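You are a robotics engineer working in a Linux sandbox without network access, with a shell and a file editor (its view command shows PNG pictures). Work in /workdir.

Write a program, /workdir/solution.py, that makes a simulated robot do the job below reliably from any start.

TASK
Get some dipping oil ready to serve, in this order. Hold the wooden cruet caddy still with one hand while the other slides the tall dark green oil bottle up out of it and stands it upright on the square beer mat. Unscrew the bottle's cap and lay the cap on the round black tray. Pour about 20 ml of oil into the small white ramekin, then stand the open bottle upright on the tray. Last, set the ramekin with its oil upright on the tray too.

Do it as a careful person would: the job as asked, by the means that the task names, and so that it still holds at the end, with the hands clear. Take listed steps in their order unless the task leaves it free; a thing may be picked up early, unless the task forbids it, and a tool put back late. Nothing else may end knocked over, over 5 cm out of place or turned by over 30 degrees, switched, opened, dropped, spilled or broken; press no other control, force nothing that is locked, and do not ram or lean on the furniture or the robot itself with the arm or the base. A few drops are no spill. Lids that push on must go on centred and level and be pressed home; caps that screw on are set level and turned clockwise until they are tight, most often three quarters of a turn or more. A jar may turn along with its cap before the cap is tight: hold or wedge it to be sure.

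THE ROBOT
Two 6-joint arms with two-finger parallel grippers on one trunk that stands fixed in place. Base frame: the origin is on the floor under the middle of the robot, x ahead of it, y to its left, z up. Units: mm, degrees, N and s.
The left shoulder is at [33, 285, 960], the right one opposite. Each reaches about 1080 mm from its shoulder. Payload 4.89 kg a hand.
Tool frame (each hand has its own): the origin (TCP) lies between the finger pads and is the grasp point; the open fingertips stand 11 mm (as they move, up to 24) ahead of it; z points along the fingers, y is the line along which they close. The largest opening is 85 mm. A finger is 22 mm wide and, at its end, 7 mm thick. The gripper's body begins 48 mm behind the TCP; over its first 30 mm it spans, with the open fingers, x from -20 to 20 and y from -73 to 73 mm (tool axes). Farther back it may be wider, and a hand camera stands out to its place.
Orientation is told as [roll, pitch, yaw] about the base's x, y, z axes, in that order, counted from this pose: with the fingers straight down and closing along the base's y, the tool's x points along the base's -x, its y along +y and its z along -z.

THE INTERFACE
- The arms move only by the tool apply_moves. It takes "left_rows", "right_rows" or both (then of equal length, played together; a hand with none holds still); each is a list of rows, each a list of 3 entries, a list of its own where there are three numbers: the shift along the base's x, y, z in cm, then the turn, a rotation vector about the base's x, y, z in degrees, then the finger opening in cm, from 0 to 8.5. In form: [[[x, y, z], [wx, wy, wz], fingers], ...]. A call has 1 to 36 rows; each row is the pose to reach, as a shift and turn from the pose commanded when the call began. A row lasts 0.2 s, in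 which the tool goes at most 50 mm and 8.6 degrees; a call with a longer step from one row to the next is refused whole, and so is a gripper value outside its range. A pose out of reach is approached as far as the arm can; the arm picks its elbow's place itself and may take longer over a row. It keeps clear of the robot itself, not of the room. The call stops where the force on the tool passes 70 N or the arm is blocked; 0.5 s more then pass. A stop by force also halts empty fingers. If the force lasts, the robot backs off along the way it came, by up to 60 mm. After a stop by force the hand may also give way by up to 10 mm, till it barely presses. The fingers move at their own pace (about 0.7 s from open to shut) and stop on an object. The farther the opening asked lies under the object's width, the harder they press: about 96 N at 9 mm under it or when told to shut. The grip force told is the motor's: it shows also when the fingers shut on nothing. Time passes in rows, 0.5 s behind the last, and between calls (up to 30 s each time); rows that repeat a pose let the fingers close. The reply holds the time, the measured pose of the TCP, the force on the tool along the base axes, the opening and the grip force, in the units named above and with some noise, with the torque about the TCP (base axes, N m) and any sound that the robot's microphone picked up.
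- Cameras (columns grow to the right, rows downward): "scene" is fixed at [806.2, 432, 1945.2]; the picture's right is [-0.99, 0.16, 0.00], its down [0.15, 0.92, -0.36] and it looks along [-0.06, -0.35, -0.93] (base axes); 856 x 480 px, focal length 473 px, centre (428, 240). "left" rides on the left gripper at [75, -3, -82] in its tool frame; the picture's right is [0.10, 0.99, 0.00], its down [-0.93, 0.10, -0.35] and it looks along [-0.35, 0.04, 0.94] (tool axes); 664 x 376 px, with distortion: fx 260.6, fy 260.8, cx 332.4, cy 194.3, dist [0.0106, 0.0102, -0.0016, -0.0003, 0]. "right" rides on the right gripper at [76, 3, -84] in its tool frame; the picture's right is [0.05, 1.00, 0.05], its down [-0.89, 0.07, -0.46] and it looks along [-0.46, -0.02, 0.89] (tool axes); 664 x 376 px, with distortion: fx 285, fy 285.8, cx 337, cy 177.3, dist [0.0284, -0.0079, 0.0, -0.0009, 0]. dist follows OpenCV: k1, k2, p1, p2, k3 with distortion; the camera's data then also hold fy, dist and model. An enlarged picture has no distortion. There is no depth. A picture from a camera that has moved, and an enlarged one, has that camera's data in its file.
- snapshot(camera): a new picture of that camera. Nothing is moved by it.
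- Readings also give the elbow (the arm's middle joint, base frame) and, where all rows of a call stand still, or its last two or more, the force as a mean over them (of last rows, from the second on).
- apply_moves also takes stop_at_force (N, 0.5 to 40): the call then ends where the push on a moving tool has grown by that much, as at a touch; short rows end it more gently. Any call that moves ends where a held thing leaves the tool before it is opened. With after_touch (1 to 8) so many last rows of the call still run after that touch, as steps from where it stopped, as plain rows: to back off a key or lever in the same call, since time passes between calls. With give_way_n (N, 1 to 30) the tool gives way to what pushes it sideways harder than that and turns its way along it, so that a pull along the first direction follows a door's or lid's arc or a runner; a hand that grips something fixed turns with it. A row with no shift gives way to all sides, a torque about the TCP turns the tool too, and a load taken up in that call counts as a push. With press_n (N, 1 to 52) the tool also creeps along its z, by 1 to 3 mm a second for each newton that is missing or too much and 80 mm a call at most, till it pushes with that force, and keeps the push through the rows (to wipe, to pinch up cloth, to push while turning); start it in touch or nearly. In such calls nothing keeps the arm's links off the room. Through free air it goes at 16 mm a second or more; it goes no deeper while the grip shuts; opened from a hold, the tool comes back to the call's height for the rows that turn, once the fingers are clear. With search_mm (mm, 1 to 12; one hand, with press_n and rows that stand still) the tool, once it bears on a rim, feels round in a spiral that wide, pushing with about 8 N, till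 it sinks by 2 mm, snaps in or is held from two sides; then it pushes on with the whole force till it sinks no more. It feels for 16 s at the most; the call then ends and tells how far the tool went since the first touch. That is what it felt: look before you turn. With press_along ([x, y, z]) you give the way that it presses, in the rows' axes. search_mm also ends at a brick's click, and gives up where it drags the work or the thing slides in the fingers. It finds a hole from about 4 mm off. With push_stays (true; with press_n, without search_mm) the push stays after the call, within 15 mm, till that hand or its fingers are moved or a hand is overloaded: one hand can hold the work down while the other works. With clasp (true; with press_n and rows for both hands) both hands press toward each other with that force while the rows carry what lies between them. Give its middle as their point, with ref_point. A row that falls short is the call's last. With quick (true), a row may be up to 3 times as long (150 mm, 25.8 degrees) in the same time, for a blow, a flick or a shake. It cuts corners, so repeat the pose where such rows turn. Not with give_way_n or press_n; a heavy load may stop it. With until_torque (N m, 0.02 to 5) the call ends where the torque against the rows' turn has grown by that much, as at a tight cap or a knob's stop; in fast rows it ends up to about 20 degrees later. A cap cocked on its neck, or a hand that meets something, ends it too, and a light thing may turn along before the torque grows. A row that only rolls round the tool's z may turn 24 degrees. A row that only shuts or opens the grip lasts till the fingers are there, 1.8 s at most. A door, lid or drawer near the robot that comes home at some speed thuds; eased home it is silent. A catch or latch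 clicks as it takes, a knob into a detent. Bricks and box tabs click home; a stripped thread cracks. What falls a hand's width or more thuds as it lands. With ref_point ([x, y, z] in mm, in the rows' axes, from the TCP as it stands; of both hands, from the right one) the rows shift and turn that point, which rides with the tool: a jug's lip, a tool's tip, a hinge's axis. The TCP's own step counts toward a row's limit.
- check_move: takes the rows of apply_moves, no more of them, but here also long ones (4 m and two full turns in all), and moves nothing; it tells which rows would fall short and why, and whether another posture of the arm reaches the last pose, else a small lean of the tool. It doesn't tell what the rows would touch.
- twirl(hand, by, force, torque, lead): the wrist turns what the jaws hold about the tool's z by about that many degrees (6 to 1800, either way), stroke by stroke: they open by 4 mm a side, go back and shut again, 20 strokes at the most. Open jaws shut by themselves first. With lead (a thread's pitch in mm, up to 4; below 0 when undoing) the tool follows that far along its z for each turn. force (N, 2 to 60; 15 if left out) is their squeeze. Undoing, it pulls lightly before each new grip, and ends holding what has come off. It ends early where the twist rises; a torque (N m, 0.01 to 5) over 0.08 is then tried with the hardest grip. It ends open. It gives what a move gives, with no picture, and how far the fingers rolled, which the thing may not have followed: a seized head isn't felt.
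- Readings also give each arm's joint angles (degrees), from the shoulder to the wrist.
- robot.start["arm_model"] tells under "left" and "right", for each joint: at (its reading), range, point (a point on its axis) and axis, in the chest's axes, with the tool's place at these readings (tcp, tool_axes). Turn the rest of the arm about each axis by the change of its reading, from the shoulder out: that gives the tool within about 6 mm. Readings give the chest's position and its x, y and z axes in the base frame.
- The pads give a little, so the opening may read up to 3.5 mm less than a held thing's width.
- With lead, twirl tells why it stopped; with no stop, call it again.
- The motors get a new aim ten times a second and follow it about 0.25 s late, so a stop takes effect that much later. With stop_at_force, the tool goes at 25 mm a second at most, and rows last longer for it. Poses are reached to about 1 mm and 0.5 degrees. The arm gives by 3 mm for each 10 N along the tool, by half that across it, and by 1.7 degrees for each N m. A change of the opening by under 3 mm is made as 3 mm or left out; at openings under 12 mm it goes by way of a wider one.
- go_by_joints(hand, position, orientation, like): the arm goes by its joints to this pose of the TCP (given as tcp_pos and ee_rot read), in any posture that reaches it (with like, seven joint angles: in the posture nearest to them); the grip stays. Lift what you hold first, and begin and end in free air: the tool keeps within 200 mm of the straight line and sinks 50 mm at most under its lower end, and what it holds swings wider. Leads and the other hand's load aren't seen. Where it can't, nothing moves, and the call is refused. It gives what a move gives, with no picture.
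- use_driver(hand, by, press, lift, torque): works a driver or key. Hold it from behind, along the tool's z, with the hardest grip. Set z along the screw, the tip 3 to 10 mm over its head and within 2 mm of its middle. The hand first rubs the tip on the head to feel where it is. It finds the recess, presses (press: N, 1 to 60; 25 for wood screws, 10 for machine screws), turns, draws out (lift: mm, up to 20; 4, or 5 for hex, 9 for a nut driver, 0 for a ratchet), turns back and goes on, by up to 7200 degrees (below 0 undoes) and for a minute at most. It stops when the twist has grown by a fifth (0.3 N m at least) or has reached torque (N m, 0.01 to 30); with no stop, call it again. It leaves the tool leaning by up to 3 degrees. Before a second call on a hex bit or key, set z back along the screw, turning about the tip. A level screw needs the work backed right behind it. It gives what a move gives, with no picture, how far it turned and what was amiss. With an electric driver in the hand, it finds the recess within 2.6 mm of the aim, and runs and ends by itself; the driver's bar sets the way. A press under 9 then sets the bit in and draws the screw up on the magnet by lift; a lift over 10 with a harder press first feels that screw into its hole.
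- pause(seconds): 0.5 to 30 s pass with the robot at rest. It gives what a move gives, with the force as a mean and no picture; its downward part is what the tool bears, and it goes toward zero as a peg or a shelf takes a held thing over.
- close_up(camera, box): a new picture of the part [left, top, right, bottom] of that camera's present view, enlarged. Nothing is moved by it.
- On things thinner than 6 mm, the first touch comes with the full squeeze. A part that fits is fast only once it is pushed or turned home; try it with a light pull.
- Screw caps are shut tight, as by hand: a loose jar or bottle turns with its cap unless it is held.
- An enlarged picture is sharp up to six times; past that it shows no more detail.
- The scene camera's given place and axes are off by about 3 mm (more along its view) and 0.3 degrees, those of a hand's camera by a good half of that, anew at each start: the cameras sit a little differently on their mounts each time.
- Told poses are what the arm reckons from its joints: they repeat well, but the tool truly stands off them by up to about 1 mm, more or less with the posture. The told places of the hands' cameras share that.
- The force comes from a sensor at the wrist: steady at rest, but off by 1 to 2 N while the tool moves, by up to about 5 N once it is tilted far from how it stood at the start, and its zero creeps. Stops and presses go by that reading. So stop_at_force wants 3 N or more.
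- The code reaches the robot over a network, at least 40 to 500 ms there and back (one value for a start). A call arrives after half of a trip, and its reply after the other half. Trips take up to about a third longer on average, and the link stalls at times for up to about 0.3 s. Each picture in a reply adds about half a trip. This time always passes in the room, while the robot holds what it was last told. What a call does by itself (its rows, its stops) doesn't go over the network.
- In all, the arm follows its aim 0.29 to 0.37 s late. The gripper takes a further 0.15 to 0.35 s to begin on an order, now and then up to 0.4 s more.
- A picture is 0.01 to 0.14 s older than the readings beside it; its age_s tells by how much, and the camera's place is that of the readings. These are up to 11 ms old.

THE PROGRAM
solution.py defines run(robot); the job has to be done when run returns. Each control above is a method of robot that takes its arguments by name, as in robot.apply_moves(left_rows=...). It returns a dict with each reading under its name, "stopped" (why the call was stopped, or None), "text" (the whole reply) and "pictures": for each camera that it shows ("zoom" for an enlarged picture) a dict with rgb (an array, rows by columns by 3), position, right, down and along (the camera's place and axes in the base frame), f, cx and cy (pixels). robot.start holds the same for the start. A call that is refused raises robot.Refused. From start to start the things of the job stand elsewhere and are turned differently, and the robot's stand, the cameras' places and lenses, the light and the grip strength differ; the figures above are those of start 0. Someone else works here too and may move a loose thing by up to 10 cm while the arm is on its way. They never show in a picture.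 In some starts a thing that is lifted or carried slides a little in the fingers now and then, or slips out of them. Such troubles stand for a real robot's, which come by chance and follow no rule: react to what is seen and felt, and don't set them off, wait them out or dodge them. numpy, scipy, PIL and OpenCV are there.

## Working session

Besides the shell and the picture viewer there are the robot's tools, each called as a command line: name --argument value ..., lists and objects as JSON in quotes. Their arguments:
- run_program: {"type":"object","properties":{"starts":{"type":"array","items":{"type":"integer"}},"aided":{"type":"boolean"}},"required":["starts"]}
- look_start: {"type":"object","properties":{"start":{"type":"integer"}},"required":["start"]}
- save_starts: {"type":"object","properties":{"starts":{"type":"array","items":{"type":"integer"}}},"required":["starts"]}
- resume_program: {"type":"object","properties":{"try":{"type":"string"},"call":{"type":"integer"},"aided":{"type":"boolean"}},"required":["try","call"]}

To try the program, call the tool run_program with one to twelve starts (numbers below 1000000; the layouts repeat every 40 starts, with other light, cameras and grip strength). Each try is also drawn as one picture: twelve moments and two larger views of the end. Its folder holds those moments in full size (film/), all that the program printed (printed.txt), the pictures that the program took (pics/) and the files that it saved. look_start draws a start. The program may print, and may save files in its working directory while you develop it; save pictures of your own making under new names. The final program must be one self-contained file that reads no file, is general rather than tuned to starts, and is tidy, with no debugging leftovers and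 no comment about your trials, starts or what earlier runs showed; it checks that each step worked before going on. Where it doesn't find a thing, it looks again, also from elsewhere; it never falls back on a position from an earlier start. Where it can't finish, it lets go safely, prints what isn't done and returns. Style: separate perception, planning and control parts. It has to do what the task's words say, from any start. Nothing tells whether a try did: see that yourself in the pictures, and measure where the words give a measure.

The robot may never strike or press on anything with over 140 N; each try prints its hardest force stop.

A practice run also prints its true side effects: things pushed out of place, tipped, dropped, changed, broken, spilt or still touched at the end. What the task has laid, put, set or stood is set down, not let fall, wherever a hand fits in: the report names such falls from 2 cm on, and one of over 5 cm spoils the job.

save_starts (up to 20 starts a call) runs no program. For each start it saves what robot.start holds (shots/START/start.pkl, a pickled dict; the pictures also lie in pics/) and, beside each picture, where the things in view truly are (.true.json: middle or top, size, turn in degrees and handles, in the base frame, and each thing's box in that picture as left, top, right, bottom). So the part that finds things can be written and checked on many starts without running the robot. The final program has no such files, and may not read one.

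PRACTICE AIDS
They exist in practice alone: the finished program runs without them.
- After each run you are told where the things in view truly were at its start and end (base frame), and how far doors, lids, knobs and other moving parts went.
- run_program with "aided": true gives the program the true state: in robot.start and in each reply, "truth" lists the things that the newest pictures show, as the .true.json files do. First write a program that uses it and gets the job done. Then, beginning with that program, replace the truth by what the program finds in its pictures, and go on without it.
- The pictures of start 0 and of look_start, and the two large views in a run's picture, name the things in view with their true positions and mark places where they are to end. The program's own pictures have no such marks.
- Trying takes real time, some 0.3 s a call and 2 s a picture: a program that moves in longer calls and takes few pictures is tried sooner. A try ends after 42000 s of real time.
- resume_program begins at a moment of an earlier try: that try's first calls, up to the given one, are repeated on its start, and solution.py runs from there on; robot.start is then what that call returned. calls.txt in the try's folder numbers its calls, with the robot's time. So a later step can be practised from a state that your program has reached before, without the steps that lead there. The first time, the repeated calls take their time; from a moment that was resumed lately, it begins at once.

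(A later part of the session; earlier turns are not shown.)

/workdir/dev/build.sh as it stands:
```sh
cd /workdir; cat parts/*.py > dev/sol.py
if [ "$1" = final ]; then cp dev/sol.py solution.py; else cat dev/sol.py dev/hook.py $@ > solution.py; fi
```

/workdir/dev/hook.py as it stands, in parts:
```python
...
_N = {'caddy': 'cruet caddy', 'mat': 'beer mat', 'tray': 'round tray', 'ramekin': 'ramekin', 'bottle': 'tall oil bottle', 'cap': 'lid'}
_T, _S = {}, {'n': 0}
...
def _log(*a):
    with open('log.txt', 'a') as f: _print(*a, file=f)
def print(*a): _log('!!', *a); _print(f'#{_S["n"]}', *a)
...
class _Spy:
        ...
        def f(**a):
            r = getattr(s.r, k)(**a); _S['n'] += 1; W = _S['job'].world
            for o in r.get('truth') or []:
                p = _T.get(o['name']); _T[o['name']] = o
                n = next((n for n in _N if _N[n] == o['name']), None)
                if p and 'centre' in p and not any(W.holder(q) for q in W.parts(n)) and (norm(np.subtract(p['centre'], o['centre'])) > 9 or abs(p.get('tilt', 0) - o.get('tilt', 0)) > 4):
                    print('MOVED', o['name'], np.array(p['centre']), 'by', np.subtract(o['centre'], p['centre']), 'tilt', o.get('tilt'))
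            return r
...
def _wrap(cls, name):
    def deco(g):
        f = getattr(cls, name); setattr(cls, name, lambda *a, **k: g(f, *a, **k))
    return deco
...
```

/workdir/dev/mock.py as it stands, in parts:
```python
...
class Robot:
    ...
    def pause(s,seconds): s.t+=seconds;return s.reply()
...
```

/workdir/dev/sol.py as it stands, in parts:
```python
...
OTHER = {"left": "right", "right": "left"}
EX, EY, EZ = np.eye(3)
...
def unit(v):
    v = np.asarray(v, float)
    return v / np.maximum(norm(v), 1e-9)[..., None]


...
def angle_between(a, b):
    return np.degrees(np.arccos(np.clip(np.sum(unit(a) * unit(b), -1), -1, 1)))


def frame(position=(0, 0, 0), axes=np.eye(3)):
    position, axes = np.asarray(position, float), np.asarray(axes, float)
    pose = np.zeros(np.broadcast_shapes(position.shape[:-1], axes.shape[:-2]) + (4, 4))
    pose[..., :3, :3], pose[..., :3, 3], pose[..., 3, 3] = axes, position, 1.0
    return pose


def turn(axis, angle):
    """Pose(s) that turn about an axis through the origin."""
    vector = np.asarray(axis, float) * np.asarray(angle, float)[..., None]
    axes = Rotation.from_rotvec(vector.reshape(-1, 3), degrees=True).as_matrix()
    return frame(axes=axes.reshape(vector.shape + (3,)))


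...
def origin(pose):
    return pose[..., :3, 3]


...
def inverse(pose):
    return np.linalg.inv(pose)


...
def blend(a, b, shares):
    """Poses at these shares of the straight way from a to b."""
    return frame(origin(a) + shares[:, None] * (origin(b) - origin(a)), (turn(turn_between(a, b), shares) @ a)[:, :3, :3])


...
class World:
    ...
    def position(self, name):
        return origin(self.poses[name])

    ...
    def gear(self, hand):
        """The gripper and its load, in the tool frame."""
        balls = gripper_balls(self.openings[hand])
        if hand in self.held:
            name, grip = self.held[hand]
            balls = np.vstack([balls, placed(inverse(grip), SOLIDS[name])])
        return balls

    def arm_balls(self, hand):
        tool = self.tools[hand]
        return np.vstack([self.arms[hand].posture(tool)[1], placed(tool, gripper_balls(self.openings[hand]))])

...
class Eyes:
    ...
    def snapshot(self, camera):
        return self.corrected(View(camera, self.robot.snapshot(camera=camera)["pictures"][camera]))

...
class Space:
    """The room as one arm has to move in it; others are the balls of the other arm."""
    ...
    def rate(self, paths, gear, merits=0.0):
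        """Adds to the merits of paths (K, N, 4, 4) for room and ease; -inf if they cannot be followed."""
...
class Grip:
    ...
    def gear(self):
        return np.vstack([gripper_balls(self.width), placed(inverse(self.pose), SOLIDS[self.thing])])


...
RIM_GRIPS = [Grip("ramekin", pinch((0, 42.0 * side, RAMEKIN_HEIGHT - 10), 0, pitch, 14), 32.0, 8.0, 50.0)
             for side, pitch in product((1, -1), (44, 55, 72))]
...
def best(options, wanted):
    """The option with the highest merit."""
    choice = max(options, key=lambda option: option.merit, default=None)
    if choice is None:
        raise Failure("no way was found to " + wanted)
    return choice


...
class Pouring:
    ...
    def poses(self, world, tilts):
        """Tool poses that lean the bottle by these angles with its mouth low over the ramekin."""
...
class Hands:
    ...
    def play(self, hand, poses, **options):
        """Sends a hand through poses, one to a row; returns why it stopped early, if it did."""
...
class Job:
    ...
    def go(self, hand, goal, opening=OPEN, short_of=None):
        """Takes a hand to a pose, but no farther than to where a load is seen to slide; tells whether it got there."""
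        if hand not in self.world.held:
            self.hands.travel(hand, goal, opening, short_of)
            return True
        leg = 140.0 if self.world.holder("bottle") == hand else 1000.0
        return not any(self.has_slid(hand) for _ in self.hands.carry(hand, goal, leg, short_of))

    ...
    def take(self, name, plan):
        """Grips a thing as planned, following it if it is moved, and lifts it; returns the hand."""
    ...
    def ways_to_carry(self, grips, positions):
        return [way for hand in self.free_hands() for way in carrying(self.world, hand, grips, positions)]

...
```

```bash
cd /workdir && cat > dev/settle.py <<'EOF'

@_wrap(OilGauge, 'read')
def _(f, self):
    r = [f(self)]
    for s in (2.0, 4.0, 8.0) * (r[0] > 2.5):
        self.eyes.robot.pause(seconds=s); r.append(f(self))
    if r[0] > 2.5: _log('  settle', *[f'{v:.1f}' for v in r])
    return r[-1]
EOF
cat > dev/dump.py <<'EOF'

_run2 = run
def run(robot):
    _run2(robot); job = _S['job']; W = job.world
    print('END', *[f"{n} {np.array(_T[_N[n]]['centre'])} tilt {_T[_N[n]].get('tilt')}" for n in ('cap', 'bottle', 'ramekin', 'tray')], f'gauge {job.dosing.oil:.1f}')
    h = job.take('ramekin', lambda: best(job.ways_to_carry(RIM_GRIPS, W.position('ramekin')), 'dump'))
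    P = W.tools[h]; y = origin(P)[1]
    job.go(h, frame((700, y, 1230), P[:3, :3])); P = W.tools[h]; rng = np.random.default_rng(0); G = inverse(W.held[h][1])
    ways = [blend(P, frame(origin(P), (turn(unit(rng.normal(size=3)), rng.uniform(125, 175)) @ P)[:3, :3]), np.linspace(0, 1, 40)) for _ in range(3000)]
    ways = [w for w in ways if angle_between((w[-1] @ G)[:3, 2], EZ) > 125]
    job.hands.play(h, ways[Space(W, h, others=W.arm_balls(OTHER[h])).rate(np.array(ways)[:, ::3], W.gear(h)).argmax()][1:])
    robot.pause(seconds=15); robot.snapshot(camera=h); print('ramekin tilt', angle_between(W.poses['ramekin'][:3, 2], EZ))
EOF
sh dev/build.sh dev/settle.py dev/dump.py
```

```text
(no output)
```

run_program --starts '[177,168,181]' --aided true

```text
start 177: the program crashed; ended at 240 s after 142 calls; force stops 0; side effects: oil cruet tipped; oil cruet is still touched; picture: runs/034_start177/film.png
truly, at the start (base frame, mm): cruet caddy middle [909.0, 0.0, 931.0], turned 153.0 degrees; tall oil bottle middle [944.0, -32.0, 902.0], turned -107.0 degrees; beer mat middle [955.0, -360.0, 739.0], turned 34.0 degrees; round tray middle [753.0, 408.0, 751.0], turned -91.0 degrees; ramekin middle [817.0, -208.0, 761.0], turned 30.0 degrees
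truly, at the end (base frame, mm): cruet caddy middle [910.0, 1.0, 931.0], turned 153.0 degrees; tall oil bottle middle [723.0, -262.0, 909.0], turned -78.0 degrees; beer mat middle [955.0, -360.0, 739.0], turned 34.0 degrees; round tray middle [753.0, 408.0, 751.0], turned -91.0 degrees; ramekin middle [817.0, -208.0, 761.0], turned 30.0 degrees; pepper shaker middle [856.0, -17.0, 790.0], turned 129.0 degrees; salt shaker middle [892.0, 55.0, 790.0], turned 129.0 degrees; menu left panel middle [1098.0, 70.0, 875.0], turned to 41.0 degrees (shut 172.0, open 0.0); lid middle [704.0, 280.0, 753.0], turned -83.0 degrees; folding drinks menu middle [1124.0, 158.0, 875.0], turned 94.0 degrees
truly, parts that move: menu left panel turns from 172 (shut) to 0 (open) degrees: 41 at the start, 41 to 41 on the way, 41 at the end; menu right panel turns from 172 (shut) to 0 (open) degrees: 43 at the start, 43 to 43 on the way, 43 at the end
Traceback (most recent call last):
  File "solution.py", line 2463, in run
    _run2(robot); job = _S['job']; W = job.world
    ~~~~~^^^^^^^
  File "solution.py", line 2450, in run
    try: _run(_Spy(robot))
         ~~~~^^^^^^^^^^^^^
  File "solution.py", line 2361, in run
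    while steps and job.attempt(*steps[0]):
                    ~~~~~~~~~~~^^^^^^^^^^^
  File "solution.py", line 2398, in <lambda>
    f = getattr(cls, name); setattr(cls, name, lambda *a, **k: g(f, *a, **k))
                                                               ~^^^^^^^^^^^^
  File "solution.py", line 2446, in _
    _log('==', what); return f(self, what, *a, **k)
                             ~^^^^^^^^^^^^^^^^^^^^^
  File "solution.py", line 2343, in attempt
    step()
    ~~~~^^
  File "solution.py", line 2303, in pour_oil
    self.dose(pouring, OilGauge(self.eyes, watcher))
    ~~~~~~~~~^^^^^^^^^^^^^^^^^^^^^^^^^^^^^^^^^^^^^^^
  File "solution.py", line 2316, in dose
    dosing.oil = gauge.read()
                 ~~~~~~~~~~^^
  File "solution.py", line 2398, in <lambda>
    f = getattr(cls, name); setattr(cls, name, lambda *a, **k: g(f, *a, **k))
                                                               ~^^^^^^^^^^^^
  File "solution.py", line 2456, in _
    for s in (2.0, 4.0, 8.0) * (r[0] > 2.5):
             ~~~~~~~~~~~~~~~~^~~~~~~~~~~~~~
TypeError: can't multiply sequence by non-int of type 'numpy.bool'

start 168: the program crashed; ended at 256 s after 137 calls; force stops 0; side effects: oil cruet tipped; oil cruet is still touched; picture: runs/034_start168/film.png
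truly, at the start (base frame, mm): cruet caddy middle [878.0, 213.0, 929.0], turned 11.0 degrees; tall oil bottle middle [845.0, 209.0, 901.0], turned -85.0 degrees; beer mat middle [909.0, -186.0, 737.0], turned 112.0 degrees; round tray middle [758.0, 740.0, 749.0], turned -177.0 degrees; ramekin middle [638.0, 204.0, 759.0], turned 29.0 degrees
truly, at the end (base frame, mm): cruet caddy middle [878.0, 213.0, 929.0], turned 11.0 degrees; tall oil bottle middle [545.0, 150.0, 906.0], turned -32.0 degrees; beer mat middle [909.0, -186.0, 737.0], turned 112.0 degrees; round tray middle [758.0, 740.0, 749.0], turned -177.0 degrees; ramekin middle [638.0, 204.0, 759.0], turned 29.0 degrees; pepper shaker middle [909.0, 260.0, 788.0], turned -13.0 degrees; salt shaker middle [924.0, 181.0, 788.0], turned -13.0 degrees; lid middle [751.0, 624.0, 751.0], turned -12.0 degrees; menu left panel middle [1054.0, 334.0, 887.0], turned to 41.0 degrees (shut 172.0, open 0.0)
truly, parts that move: menu left panel turns from 172 (shut) to 0 (open) degrees: 41 at the start, 41 to 41 on the way, 41 at the end; menu right panel turns from 172 (shut) to 0 (open) degrees: 43 at the start, 43 to 43 on the way, 43 at the end
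Traceback (most recent call last):
  File "solution.py", line 2463, in run
    _run2(robot); job = _S['job']; W = job.world
    ~~~~~^^^^^^^
  File "solution.py", line 2450, in run
    try: _run(_Spy(robot))
         ~~~~^^^^^^^^^^^^^
  File "solution.py", line 2361, in run
    while steps and job.attempt(*steps[0]):
                    ~~~~~~~~~~~^^^^^^^^^^^
  File "solution.py", line 2398, in <lambda>
    f = getattr(cls, name); setattr(cls, name, lambda *a, **k: g(f, *a, **k))
                                                               ~^^^^^^^^^^^^
  File "solution.py", line 2446, in _
    _log('==', what); return f(self, what, *a, **k)
                             ~^^^^^^^^^^^^^^^^^^^^^
  File "solution.py", line 2343, in attempt
    step()
    ~~~~^^
  File "solution.py", line 2303, in pour_oil
    self.dose(pouring, OilGauge(self.eyes, watcher))
    ~~~~~~~~~^^^^^^^^^^^^^^^^^^^^^^^^^^^^^^^^^^^^^^^
  File "solution.py", line 2316, in dose
    dosing.oil = gauge.read()
                 ~~~~~~~~~~^^
  File "solution.py", line 2398, in <lambda>
    f = getattr(cls, name); setattr(cls, name, lambda *a, **k: g(f, *a, **k))
                                                               ~^^^^^^^^^^^^
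  File "solution.py", line 2456, in _
    for s in (2.0, 4.0, 8.0) * (r[0] > 2.5):
             ~~~~~~~~~~~~~~~~^~~~~~~~~~~~~~
TypeError: can't multiply sequence by non-int of type 'numpy.bool'

start 181: the program crashed; ended at 293 s after 159 calls; force stops 0; side effects: oil cruet tipped; oil cruet is still touched; picture: runs/034_start181/film.png
truly, at the start (base frame, mm): cruet caddy middle [838.0, 121.0, 929.0], turned -92.0 degrees; tall oil bottle middle [851.0, 164.0, 901.0], turned -142.0 degrees; beer mat middle [984.0, -249.0, 738.0], turned 114.0 degrees; round tray middle [806.0, 460.0, 749.0], turned 151.0 degrees; ramekin middle [802.0, -178.0, 760.0], turned 33.0 degrees; lid middle [851.0, 164.0, 1050.0], turned -142.0 degrees
truly, at the end (base frame, mm): cruet caddy middle [838.0, 123.0, 929.0], turned -94.0 degrees; tall oil bottle middle [814.0, -281.0, 908.0], turned 149.0 degrees; beer mat middle [984.0, -249.0, 738.0], turned 114.0 degrees; round tray middle [806.0, 460.0, 749.0], turned 151.0 degrees; ramekin middle [802.0, -178.0, 760.0], turned 33.0 degrees; salt shaker middle [795.0, 86.0, 789.0], turned -118.0 degrees; pepper shaker middle [875.0, 81.0, 789.0], turned -118.0 degrees
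truly, parts that move: menu right panel turns from 172 (shut) to 0 (open) degrees: 43 at the start, 43 to 43 on the way, 43 at the end; menu left panel turns from 172 (shut) to 0 (open) degrees: 41 at the start, 41 to 41 on the way, 41 at the end
Traceback (most recent call last):
  File "solution.py", line 2463, in run
    _run2(robot); job = _S['job']; W = job.world
    ~~~~~^^^^^^^
  File "solution.py", line 2450, in run
    try: _run(_Spy(robot))
         ~~~~^^^^^^^^^^^^^
  File "solution.py", line 2361, in run
    while steps and job.attempt(*steps[0]):
                    ~~~~~~~~~~~^^^^^^^^^^^
  File "solution.py", line 2398, in <lambda>
    f = getattr(cls, name); setattr(cls, name, lambda *a, **k: g(f, *a, **k))
                                                               ~^^^^^^^^^^^^
  File "solution.py", line 2446, in _
    _log('==', what); return f(self, what, *a, **k)
                             ~^^^^^^^^^^^^^^^^^^^^^
  File "solution.py", line 2343, in attempt
    step()
    ~~~~^^
  File "solution.py", line 2303, in pour_oil
    self.dose(pouring, OilGauge(self.eyes, watcher))
    ~~~~~~~~~^^^^^^^^^^^^^^^^^^^^^^^^^^^^^^^^^^^^^^^
  File "solution.py", line 2316, in dose
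    dosing.oil = gauge.read()
                 ~~~~~~~~~~^^
  File "solution.py", line 2398, in <lambda>
    f = getattr(cls, name); setattr(cls, name, lambda *a, **k: g(f, *a, **k))
                                                               ~^^^^^^^^^^^^
  File "solution.py", line 2456, in _
    for s in (2.0, 4.0, 8.0) * (r[0] > 2.5):
             ~~~~~~~~~~~~~~~~^~~~~~~~~~~~~~
TypeError: can't multiply sequence by non-int of type 'numpy.bool'
```

```bash
cd /workdir && cat dev/settle.py && echo ------- && cat dev/dump.py && echo ------- && cat dev/build.sh && echo ------ && cat dev/hook.py
```

```text
@_wrap(OilGauge, 'read')
def _(f, self):
    r = [f(self)]
    for s in (2.0, 4.0, 8.0) * (r[0] > 2.5):
        self.eyes.robot.pause(seconds=s); r.append(f(self))
    if r[0] > 2.5: _log('  settle', *[f'{v:.1f}' for v in r])
    return r[-1]
-------

_run2 = run
def run(robot):
    _run2(robot); job = _S['job']; W = job.world
    print('END', *[f"{n} {np.array(_T[_N[n]]['centre'])} tilt {_T[_N[n]].get('tilt')}" for n in ('cap', 'bottle', 'ramekin', 'tray')], f'gauge {job.dosing.oil:.1f}')
    h = job.take('ramekin', lambda: best(job.ways_to_carry(RIM_GRIPS, W.position('ramekin')), 'dump'))
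    P = W.tools[h]; y = origin(P)[1]
    job.go(h, frame((700, y, 1230), P[:3, :3])); P = W.tools[h]; rng = np.random.default_rng(0); G = inverse(W.held[h][1])
    ways = [blend(P, frame(origin(P), (turn(unit(rng.normal(size=3)), rng.uniform(125, 175)) @ P)[:3, :3]), np.linspace(0, 1, 40)) for _ in range(3000)]
    ways = [w for w in ways if angle_between((w[-1] @ G)[:3, 2], EZ) > 125]
    job.hands.play(h, ways[Space(W, h, others=W.arm_balls(OTHER[h])).rate(np.array(ways)[:, ::3], W.gear(h)).argmax()][1:])
    robot.pause(seconds=15); robot.snapshot(camera=h); print('ramekin tilt', angle_between(W.poses['ramekin'][:3, 2], EZ))
-------
cd /workdir; cat parts/*.py > dev/sol.py
if [ "$1" = final ]; then cp dev/sol.py solution.py; else cat dev/sol.py dev/hook.py $@ > solution.py; fi
------


# ---------------- DEV HOOK (not part of the final program)
import pickle, traceback
np.set_printoptions(linewidth=250, precision=1, suppress=True)
_N = {'caddy': 'cruet caddy', 'mat': 'beer mat', 'tray': 'round tray', 'ramekin': 'ramekin', 'bottle': 'tall oil bottle', 'cap': 'lid'}
_T, _S = {}, {'n': 0}
_print = print
def _log(*a):
    with open('log.txt', 'a') as f: _print(*a, file=f)
def print(*a): _log('!!', *a); _print(f'#{_S["n"]}', *a)
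def _mid(W, n): return transform(W.poses[n], np.array([[0, 0, {'bottle': 156.5, 'cap': 11, 'ramekin': 23, 'caddy': 192, 'tray': 11.5, 'mat': .8}[n]]]))[0]
def _err(W, n): return (_mid(W, n) - _T[_N[n]]['centre']) if _N[n] in _T and n in W.poses else ''
class _Spy:
    def __init__(s, r): s.r, s.start, s.Refused = r, r.start, r.Refused
    def __getattr__(s, k):
        def f(**a):
            r = getattr(s.r, k)(**a); _S['n'] += 1; W = _S['job'].world
            for o in r.get('truth') or []:
                p = _T.get(o['name']); _T[o['name']] = o
                n = next((n for n in _N if _N[n] == o['name']), None)
                if p and 'centre' in p and not any(W.holder(q) for q in W.parts(n)) and (norm(np.subtract(p['centre'], o['centre'])) > 9 or abs(p.get('tilt', 0) - o.get('tilt', 0)) > 4):
                    print('MOVED', o['name'], np.array(p['centre']), 'by', np.subtract(o['centre'], p['centre']), 'tilt', o.get('tilt'))
            return r
        return f
def _wrap(cls, name):
    def deco(g):
        f = getattr(cls, name); setattr(cls, name, lambda *a, **k: g(f, *a, **k))
    return deco
@_wrap(Job, '__init__')
def _(f, self, robot): _S['job'] = self; f(self, robot)
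@_wrap(Hands, 'call')
def _(f, self, control, **a):
    h = a.get('hand') or ('left' if 'left_rows' in a else 'right'); n = self.world.held.get(h, [None])[0]
    try: return f(self, control, **a)
    finally:
        r = self.reply; W = self.world
        extra = {k: v for k, v in r.items() if not k.startswith(('left_', 'right_', 'chest', 'time', 'text', 'truth', 'pict', 'stopped', 'left joints', 'right joints'))}
        e = _err(W, n) if n else ''
        _log(_S['n'], r['time_s'], h[0], [q.name for q in traceback.extract_stack() if q.name not in ('_', '<lambda>', 'play', 'follow', 'trace')][-1], len(a.get(h + '_rows', [])), np.array(r[h + '_tcp_pos']), 'F', np.array(r[h + '_force']), 'M', r[h + '_moment'], 'w', r[h + '_grip_width'], (r['stopped'] or '')[:110], extra or '',
              f'{n} off {e @ W.poses[n][:3, :3]} tilt {angle_between(W.poses[n][:3, 2], EZ):.1f}/{_T.get(_N[n], {}).get("tilt")}' if len(e) else '')
@_wrap(Eyes, 'sighting')
def _(f, self, name, camera, *a, **k):
    r = f(self, name, camera, *a, **k); _S.setdefault('s', []).append(f'{camera[0]}#{_S["n"]}:' + (f'{r.match:.2f}/{r.in_sight:.2f}' if r else 'NONE')); return r
@_wrap(Eyes, 'locate')
def _(f, self, name, *a, **k):
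    r = f(self, name, *a, **k); _log('  see', name, *_S.pop('s', []), len(r), self.world.position(name), 'err', _err(self.world, name), 'sd', np.sqrt(np.diag(self.doubts.get(name, ANYWHERE)))); return r
@_wrap(Eyes, 'look')
def _(f, self, camera, name, *a):
    r = f(self, camera, name, *a)
    if 'b' in _S: _S['b'].append((_S['n'], vars(r.view), self.screens(*self.world.parts(name))))
    return r
_fit_slide = fit_slide
def fit_slide(*a):
    r = _S['fit'] = _fit_slide(*a); return r
@_wrap(Eyes, 'bottle_slide')
def _(f, self, hand, *a):
    W = self.world; _S['b'] = []; r = f(self, hand, *a); b = _S.pop('b'); T = _T.get(_N['bottle']); Lid = _T.get('lid'); a, m = _S.pop('fit', (None, 0))
    _log('  slide', hand[0], *[f'{w["camera"][0]}#{n}' for n, w, _ in b], a, f'{m:.2f}', 'SLID' if r is not None else '')
    if r is not None: print('slid', a, round(m))
    if _KEEP and m > 11: pickle.dump(dict(hand=hand, views=b, pose=W.poses['bottle'], grip=W.held[hand][1], capped=W.capped, lowest=110.0 * W.bottle_in_caddy(), truth=T, lid=Lid), open(f'slide{_S["n"]:03d}.pkl', 'wb'))
    return r
_KEEP = True
@_wrap(Dosing, 'note')
def _(f, self, oil):
    _log(f'  dash {self.tilt:.2f} x{self.rows} -> {oil:.1f}'); f(self, oil)
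@_wrap(OilGauge, 'read')
def _(f, self):
    r = f(self); _log(f'  oil #{_S["n"]} {r:.1f}'); return r
@_wrap(Job, 'survey')
def _(f, self):
    f(self); W = self.world; _log('table', W.table_z, 'scene err', self.eyes.scene_error, 'clutter', len(W.clutter), 'tray', 350 * norm(W.poses['tray'][:3, 0]), _T.get('round tray', {}).get('size'), *[f'{n} {_err(W, n)}' for n in W.poses]); np.save('clutter.npy', W.clutter)
    if _SURVEY_ONLY: raise StopIteration
@_wrap(Job, 'attempt')
def _(f, self, what, *a, **k):
    _log('==', what); return f(self, what, *a, **k)
_run = run
_SURVEY_ONLY = False
def run(robot):
    try: _run(_Spy(robot))
    except StopIteration: pass
```

```bash
cd /workdir && wc -l parts/*.py && cat parts/40_job.py
```

```text
   180 parts/00_base.py
   231 parts/05_model.py
   398 parts/10_see.py
    52 parts/12_clutter.py
   266 parts/14_eyes.py
   669 parts/20_plan.py
   141 parts/30_control.py
   433 parts/40_job.py
  2370 total
# =============================================================================
# The job
# =============================================================================

MOVED = 14.0        # a thing that is found farther than this from where it was needs a new plan
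ATTEMPTS = 6


def displacement(before, after, point):
    return norm(transform(after @ inverse(before), point[None])[0] - point)


class Job:
    """The steps of the job; each takes up the work wherever an earlier attempt left it."""

    def __init__(self, robot):
        self.robot, self.world = robot, World(robot.start)
        self.eyes, self.hands = Eyes(robot, self.world), Hands(robot, self.world)
        self.caddy_home = None      # where the caddy was slid from
        self.dosing = Dosing()

    # ---- getting about and looking

    def free_hands(self):
        return [hand for hand in HANDS if hand not in self.world.held]

    def stand_back(self, hand, sweep=NO_BALLS):
        """Takes a free hand to a lookout that is clear of the other arm and of what that will sweep."""
        goal = plan_lookout(self.world, hand, np.vstack([sweep, self.world.arm_balls(OTHER[hand])]))
        if norm(origin(goal) - origin(self.world.tools[hand])) > 10.0:
            self.hands.travel(hand, goal, OPEN)

    def make_way(self, stance):
        if OTHER[stance.hand] not in self.world.held:
            self.stand_back(OTHER[stance.hand], stance.sweep(Space(self.world, stance.hand)))

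    def go(self, hand, goal, opening=OPEN, short_of=None):
        """Takes a hand to a pose, but no farther than to where a load is seen to slide; tells whether it got there."""
        if hand not in self.world.held:
            self.hands.travel(hand, goal, opening, short_of)
            return True
        leg = 140.0 if self.world.holder("bottle") == hand else 1000.0
        return not any(self.has_slid(hand) for _ in self.hands.carry(hand, goal, leg, short_of))

    def approach(self, name, hand, goal, opening=OPEN):
        """Goes to a pose by a thing, unless a look from short of it shows that the thing has been moved."""
        before = self.world.position(name)
        if not self.go(hand, goal, opening, name):
            return False
        self.eyes.locate(name)
        return norm(self.world.position(name) - before) < MOVED and self.go(hand, goal, opening)

    def look_around(self, target, without=()):
        """Takes the free hands to one view of a target after another, pausing at each."""
        for elevation, distance in ((45.0, 400.0), (65.0, 480.0), (35.0, 600.0)):
            for hand in self.free_hands():
                space = Space(self.world, hand, others=self.world.arm_balls(OTHER[hand]))
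                sight_space = Space(self.world, hand, without, self.world.arm_balls(OTHER[hand]))
                poses, merits = viewpoints(sight_space, target + 40.0 * EZ, [distance], [elevation], 10.0)
                merits = space.rate(poses[:, None], gripper_balls(OPEN), merits)
                if np.isfinite(merits.max()):
                    self.hands.travel(hand, poses[merits.argmax()], OPEN)
                    yield hand

    def overviews(self):
        """Frees both hands, with the bottle back on the mat, and gives one camera after another a view of the table."""
        if self.world.holder("bottle"):
            self.bottle_to_mat()
        self.clear_hands()
        yield from ("scene", *HANDS)
        for name in ("tray", "ramekin"):
            yield from self.look_around((self.world.position(name) + self.world.middle) / 2, list(self.world.poses))

    def find(self, name):
        """Brings a thing's pose up to date, from other viewpoints if need be."""
        if self.eyes.locate(name):
            return
        if name == "cap":
            finds = map(self.eyes.discover_cap, self.overviews())
        else:
            middle = transform(self.world.poses[name], self.eyes.outline(name).middle[None])[0]
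            finds = (self.eyes.locate(name, 160.0) for _ in self.look_around(middle, (name, "caddy", "bottle")))
        if not any(finds):
            raise Failure(f"the {name} is not to be seen")

    def has_slid(self, hand):
        """Tells whether a hand holds the bottle and that has slid in its fingers; the grip is then corrected."""
        pose = self.eyes.bottle_slide(hand) if self.world.holder("bottle") == hand else None
        if pose is not None:
            before = self.hands.grips[hand]
            self.hands.note_slide(hand, pose)
            if before.firm and not self.hands.grips[hand].firm:
                raise Failure("the bottle has slid so far that it has to be gripped anew")
        return pose is not None

    def survey(self):
        world, eyes = self.world, self.eyes
        names = ("mat", "ramekin", "tray", "caddy")
        world.poses, world.table_z, eyes.scene_error = {}, USUAL_TABLE_HEIGHT, np.zeros(3)
        overview = eyes.snapshot("scene")
        for name in names[:3]:
            world.poses.update((name, pose) for pose in eyes.scan(overview, name)[:1])
        if not world.poses:
            raise Failure("none of the things is to be seen")
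        world.outline_work()
        world.poses = {}
        for hand in HANDS:
            self.stand_back(hand)

        views, groups = [eyes.snapshot(camera) for camera in ("scene", *HANDS)], {}
        for name in names:
            elsewhere = (eyes.snapshot(hand) for hand in self.look_around(world.middle + 250.0 * EZ, names))
            groups[name] = eyes.discover(name, chain(views, elsewhere))
            if not groups[name]:
                raise Failure(f"the {name} is not to be seen")
            world.table_z = np.average([origin(pose)[2] for pose in world.poses.values()],
                                       weights=[1 / eyes.doubts[found][2, 2] for found in world.poses])
        eyes.level(groups)
        world.outline_work()
        eyes.discover_clutter(views)
        elsewhere = self.look_around(world.position("caddy") + 180.0 * EZ, names)
        if not any(eyes.discover_bottle() for _ in chain([None], elsewhere)):
            raise Failure("the bottle is not to be seen")

    # ---- taking and setting down

    def take(self, name, plan):
        """Grips a thing as planned, following it if it is moved, and lifts it; returns the hand."""
        world, hands = self.world, self.hands
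        for _ in range(ATTEMPTS):
            stance, before = plan(), world.poses[name]
            self.make_way(stance)
            if not self.approach(name, stance.hand, stance.way_in[0], stance.grip.opening):
                continue
            self.find(name)
            stayed = norm(origin(world.tools[stance.hand]) - origin(stance.way_in[0])) < MOVED
            if stayed and displacement(before, world.poses[name], origin(stance.path[0])) < MOVED:
                break
        else:
            raise Failure(f"the {name} does not stay where it was seen")
        now = world.poses[name] if name == "caddy" else frame(world.position(name), before[:3, :3])
        stance = stance.moved(now @ inverse(before))
        hands.reach_in(stance, 12.0)
        hands.close(stance.hand)
        self.lift(stance)
        return stance.hand

    def lift(self, stance):
        """Follows a stance's path, making up for a slide in the fingers before the load goes sideways."""
        hands, hand, heights = self.hands, stance.hand, origin(stance.path)[:, 2]
        top = np.argmax(heights > heights.max() - 1.0)
        if top > 0:
            hands.trace(hand, stance.path[1:top + 1])
        if self.has_slid(hand):
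            hands.trace(hand, stance.path[top:] @ inverse(stance.grip.pose) @ hands.grips[hand].pose, stop_at_force=12.0)
        elif top < len(heights) - 1:
            hands.trace(hand, stance.path[top + 1:])

    def put(self, hand, plan, support=None):
        """Sets a hand's load down as planned, following the support if it is moved."""
        world, hands = self.world, self.hands
        name = hands.grips[hand].thing
        for _ in range(ATTEMPTS):
            stance, before = plan(), world.poses.get(support)
            self.make_way(stance)
            if not (self.approach(support, hand, stance.path[-1]) if support else self.go(hand, stance.path[-1])):
                continue
            if support:
                self.eyes.locate(support)
                shift = world.position(support) - origin(before)
                if norm(shift) > MOVED:
                    continue
                hands.trace(hand, frame(shift) @ stance.path[-1:])
            if hands.lower(hand, LIFT) < 8.0 or not self.has_slid(hand):
                return hands.release(hand)
        raise Failure(f"the {name} does not come to rest over its place")

    def park(self, hand, prospect=None):
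        self.put(hand, lambda: plan_resting_place(self.world, hand, self.hands.grips[hand], prospect))

    def set_down(self, hand):
        """Sets a hand's load down right where it is, or else near by."""
        drop = free_drop(self.world, hand)
        if drop is None:
            return self.park(hand)
        self.hands.lower(hand, drop)
        self.hands.release(hand)

    def recover(self):
        """Draws back hands that are left idle, sets down a bottle that is slipping, and finds what was dropped."""
        world, hands = self.world, self.hands
        holder = world.holder("bottle")
        for hand, grip in list(hands.grips.items())[::-1]:
            if hand not in world.held or (grip.thing == "caddy" and not holder):
                hands.release(hand)
        if holder:
            self.has_slid(holder)
            if not hands.grips[holder].firm:
                self.set_down(holder)
        for name in sorted(world.dropped):
            self.find(name)

    def let_go(self):
        for hand, grip in list(self.hands.grips.items())[::-1]:
            if grip.thing == "caddy":
                self.hands.release(hand)
            else:
                self.set_down(hand)

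    def ways_to_carry(self, grips, positions):
        return [way for hand in self.free_hands() for way in carrying(self.world, hand, grips, positions)]

    def relay(self, name, spots, merits):
        """Moves a thing to one of the places with whichever hand can, changing the grip on the way if need be."""
        world, hands = self.world, self.hands
        hand, wanted = world.holder(name), f"move the {name}"
        if hand and not stances(Space(world, hand), hands.grips[hand], spots):
            self.park(hand)
        hand = world.holder(name) or self.take(name, lambda: best(self.ways_to_carry(GRIPS[name], spots), wanted))
        self.put(hand, lambda: best(relay_stances(Space(world, hand), hands.grips[hand], spots, merits), wanted))

    def fetch(self, name, hand, grips, positions):
        """Gets a thing into a hand, with a grip that can set it down at one of the positions."""
        world = self.world
        if world.holder(name) == hand:
            return
        if world.holder(name) or not carrying(world, hand, grips, positions()):
            spots, merits = spots_to_take_from(world, hand, grips)
            if not world.holder(name) and not self.ways_to_carry(GRIPS[name], spots):
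                self.relay(name, *spots_to_take_from(world, hand, GRIPS[name]))
            self.relay(name, spots, merits)
        self.take(name, lambda: best(carrying(world, hand, grips, positions()), f"take the {name}"))

    def on_tray(self, name):
        return norm((self.world.position(name) - self.world.position("tray"))[:2]) < tray_room(self.world, name)

    def bring_to_tray(self, name):
        world, hands = self.world, self.hands
        spots = lambda: tray_spots(world, name)
        if world.holder(name) or name in world.dropped or not self.on_tray(name):
            world.dropped.discard(name)
            self.find("tray")
            for rider in world.riders("tray"):
                self.eyes.locate(rider)
            hand = world.holder(name)
            if hand is None:
                self.find(name)
            ways = tray_stances(Space(world, hand), hands.grips[hand]) if hand else self.ways_to_carry(GRIPS[name], spots())
            hand = ranked(ways)[0].hand if ways else tray_hand(world)
            if not ways and hand in world.held:
                self.park(hand)
            if hand != world.holder(name):
                self.fetch(name, hand, tray_grips(world, hand, name), spots)
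            self.put(hand, lambda: plan_tray_place(world, hand, hands.grips[hand]), "tray")
        self.find(name)
        self.find("tray")
        if not self.on_tray(name):
            raise Failure(f"the {name} is not on the tray")

    # ---- the steps

    def slide_caddy(self, goal):
        hand = self.take("caddy", lambda: best(caddy_slides(self.world, goal, 2.0), "slide the caddy"))
        self.hands.release(hand)
        self.find("caddy")

    def steady_caddy(self):
        """Takes hold of the caddy, after sliding it round if both hands cannot get at it; returns the hand."""
        world = self.world
        if world.holder("caddy"):
            self.hands.release(world.holder("caddy"))
        if not steadying_holds(world):
            goal = plan_caddy_place(world)
            if self.caddy_home is None:
                self.caddy_home = world.poses["caddy"]
            self.slide_caddy(goal)
        return self.take("caddy", lambda: best(steadying_holds(world), "hold the caddy"))

    def put_caddy_back(self):
        if self.caddy_home is not None:
            self.slide_caddy(best(caddy_returns(self.world, self.caddy_home), "slide the caddy back").destination)
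            if not in_place(self.world.poses["caddy"], self.caddy_home, 1.5):
                raise Failure("the caddy is not back in its place")
            self.caddy_home = None

    def put_caddy_back_early(self):
        """Slides the caddy back at once, unless it would then bar the way to the bottle."""
        if self.caddy_home is not None:
            later = self.world.imagine("caddy", self.caddy_home)
            if top_merit(way for hand in HANDS for way in carrying(later, hand, GRIPS["bottle"], mat_spots(later))) > 35.0:
                self.put_caddy_back()

    def bottle_to_mat(self):
        world, hands = self.world, self.hands
        on_mat = lambda: norm((world.position("bottle") - world.position("mat"))[:2]) < MAT_HALF - 28.0
        hand = world.holder("bottle")
        if hand is None and world.bottle_in_caddy():
            taker = OTHER[self.steady_caddy()]
            hand = self.take("bottle", lambda: best(extractions(world, taker), "draw out the bottle"))
        elif hand is None and not on_mat():
            hand = self.take("bottle", lambda: best(self.ways_to_carry(NECK_GRIPS, mat_spots(world)), "take the bottle"))
        if hand:
            self.eyes.locate("mat")
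            self.put(hand, lambda: best(mat_stances(Space(world, hand), hands.grips[hand]), "reach the mat"), "mat")
        if world.holder("caddy"):
            hands.release(world.holder("caddy"))
        self.find("bottle")
        self.find("mat")
        if not on_mat():
            raise Failure("the bottle is not on the mat")

    def grip_bottle(self):
        """Gets the bottle's body into the hand that is not on the tray's side, and returns that hand."""
        hand = OTHER[tray_hand(self.world)]
        self.fetch("bottle", hand, BODY_GRIPS, lambda: self.world.position("bottle"))
        return hand

    def unscrew_cap(self):
        world, hands = self.world, self.hands
        if not world.capped:
            return
        holder = self.grip_bottle()
        opener = OTHER[holder]
        for _ in range(ATTEMPTS):
            stance = plan_unscrewing(world, holder, hands.grips[holder])
            self.make_way(stance)
            if self.go(holder, stance.path[0]):
                break
        stance = best(cap_stances(Space(world, opener, ["bottle"]), world.poses["bottle"]), "reach the cap")
        hands.travel(opener, stance.way_in[0], CAP_GRIP.opening)
        world.poses["cap"] = stance.place
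        if not self.eyes.locate("cap", 30.0, 1):
            raise Failure("the cap is not to be seen")
        stance = stance.moved(world.poses["cap"] @ inverse(stance.place))
        hands.reach_in(stance, 8.0)
        if not hands.unscrew(opener):
            raise Failure("the cap did not come off")
        world.capped = False
        hands.hold(opener)
        hands.trace(opener, [slide(EZ, 45.0) @ world.tools[opener]], 8.0)
        roll = world.arms[opener].posture(world.tools[opener])[0][5] * world.arms[opener].sign
        hands.follow(opener, world.tools[opener] @ turn(EZ, np.linspace(0.0, -roll, 12)))

    def cap_to_tray(self):
        self.bring_to_tray("cap")

    def pour_oil(self):
        world, hands = self.world, self.hands
        hand = self.grip_bottle()
        watcher = OTHER[hand]
        self.stand_back(watcher)
        self.find("ramekin")
        if not pourings(world, hand):
            self.park(hand, ramekin_access)
            self.relay("ramekin", *spots_to_pour_at(world, hand))
            self.grip_bottle()
        before, pouring = world.position("ramekin"), best(pourings(world, hand), "pour into the ramekin")
        if not self.approach("ramekin", hand, pouring.poses(world, POUR_TILTS[0])):
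            raise Failure("the bottle has slid in the fingers, or the ramekin has been moved")
        hands.travel(watcher, plan_watch(world, pouring)[0], OPEN)
        try:
            self.lean(pouring, 60.0)
            self.find("ramekin")
            if norm(world.position("ramekin") - before) > MOVED:
                raise Failure("the ramekin is not where it was")
            self.dose(pouring, OilGauge(self.eyes, watcher))
        finally:
            if world.holder("bottle"):
                self.lean(pouring, POUR_TILTS[0])

    def lean(self, pouring, tilt):
        now = angle_between(self.world.poses["bottle"][:3, 2], EZ)
        tilts = np.linspace(now, tilt, 2 + int(abs(tilt - now) / 4.0))[1:]
        self.hands.trace(pouring.hand, pouring.poses(self.world, tilts), 20.0)

    def dose(self, pouring, gauge):
        """Pours dash after dash until the ramekin holds enough."""
        dosing = self.dosing
        dosing.oil = gauge.read()
        self.lean(pouring, dosing.tilt - dosing.SWING)
        while dosing.oil < dosing.ENOUGH:
            if self.has_slid(pouring.hand):
                dosing.tilt -= 1.0
                self.lean(pouring, dosing.tilt - dosing.SWING)
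            self.hands.follow(pouring.hand, pouring.poses(self.world, dosing.dash()))
            dosing.note(gauge.read())

    def bottle_to_tray(self):
        self.bring_to_tray("bottle")

    def ramekin_to_tray(self):
        self.bring_to_tray("ramekin")

    def clear_hands(self):
        for hand in sorted(self.free_hands(), key=lambda hand: -origin(self.world.tools[hand])[0]):
            self.stand_back(hand)

    def attempt(self, what, step):
        """Tries a step a few times, beginning anew with the free hands drawn back; tells whether it was done."""
        self.world.dead_ends.clear()
        for again in range(ATTEMPTS):
            try:
                self.recover()
                if again and self.world.sides:
                    self.clear_hands()
                step()
                return True
            except (Failure, self.robot.Refused) as trouble:
                print(f"Trying to {what}: {trouble}")
        return False


def run(robot):
    job = Job(robot)
    steps = [("find the things", job.survey),
             ("stand the bottle on the beer mat", job.bottle_to_mat),
             ("unscrew the cap", job.unscrew_cap),
             ("lay the cap on the tray", job.cap_to_tray),
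             ("pour the oil", job.pour_oil),
             ("stand the bottle on the tray", job.bottle_to_tray),
             ("set the ramekin on the tray", job.ramekin_to_tray),
             ("leave the bottle standing on the tray", job.bottle_to_tray)]
    tidying = [("leave the caddy in its place", job.put_caddy_back), ("take the hands away", job.clear_hands)]
    while steps and job.attempt(*steps[0]):
        if steps.pop(0)[1] == job.bottle_to_mat:
            job.attempt("slide the caddy back", job.put_caddy_back_early)
    if steps:
        job.attempt("let go", job.let_go)
    undone = [what for what, _ in steps] + [what for what, step in tidying if not job.attempt(what, step)]
    if undone:
        print("Not done:", "; ".join(undone))
    else:
        print(f"Done, with about {job.dosing.oil:.0f} ml of oil in the ramekin.")
```

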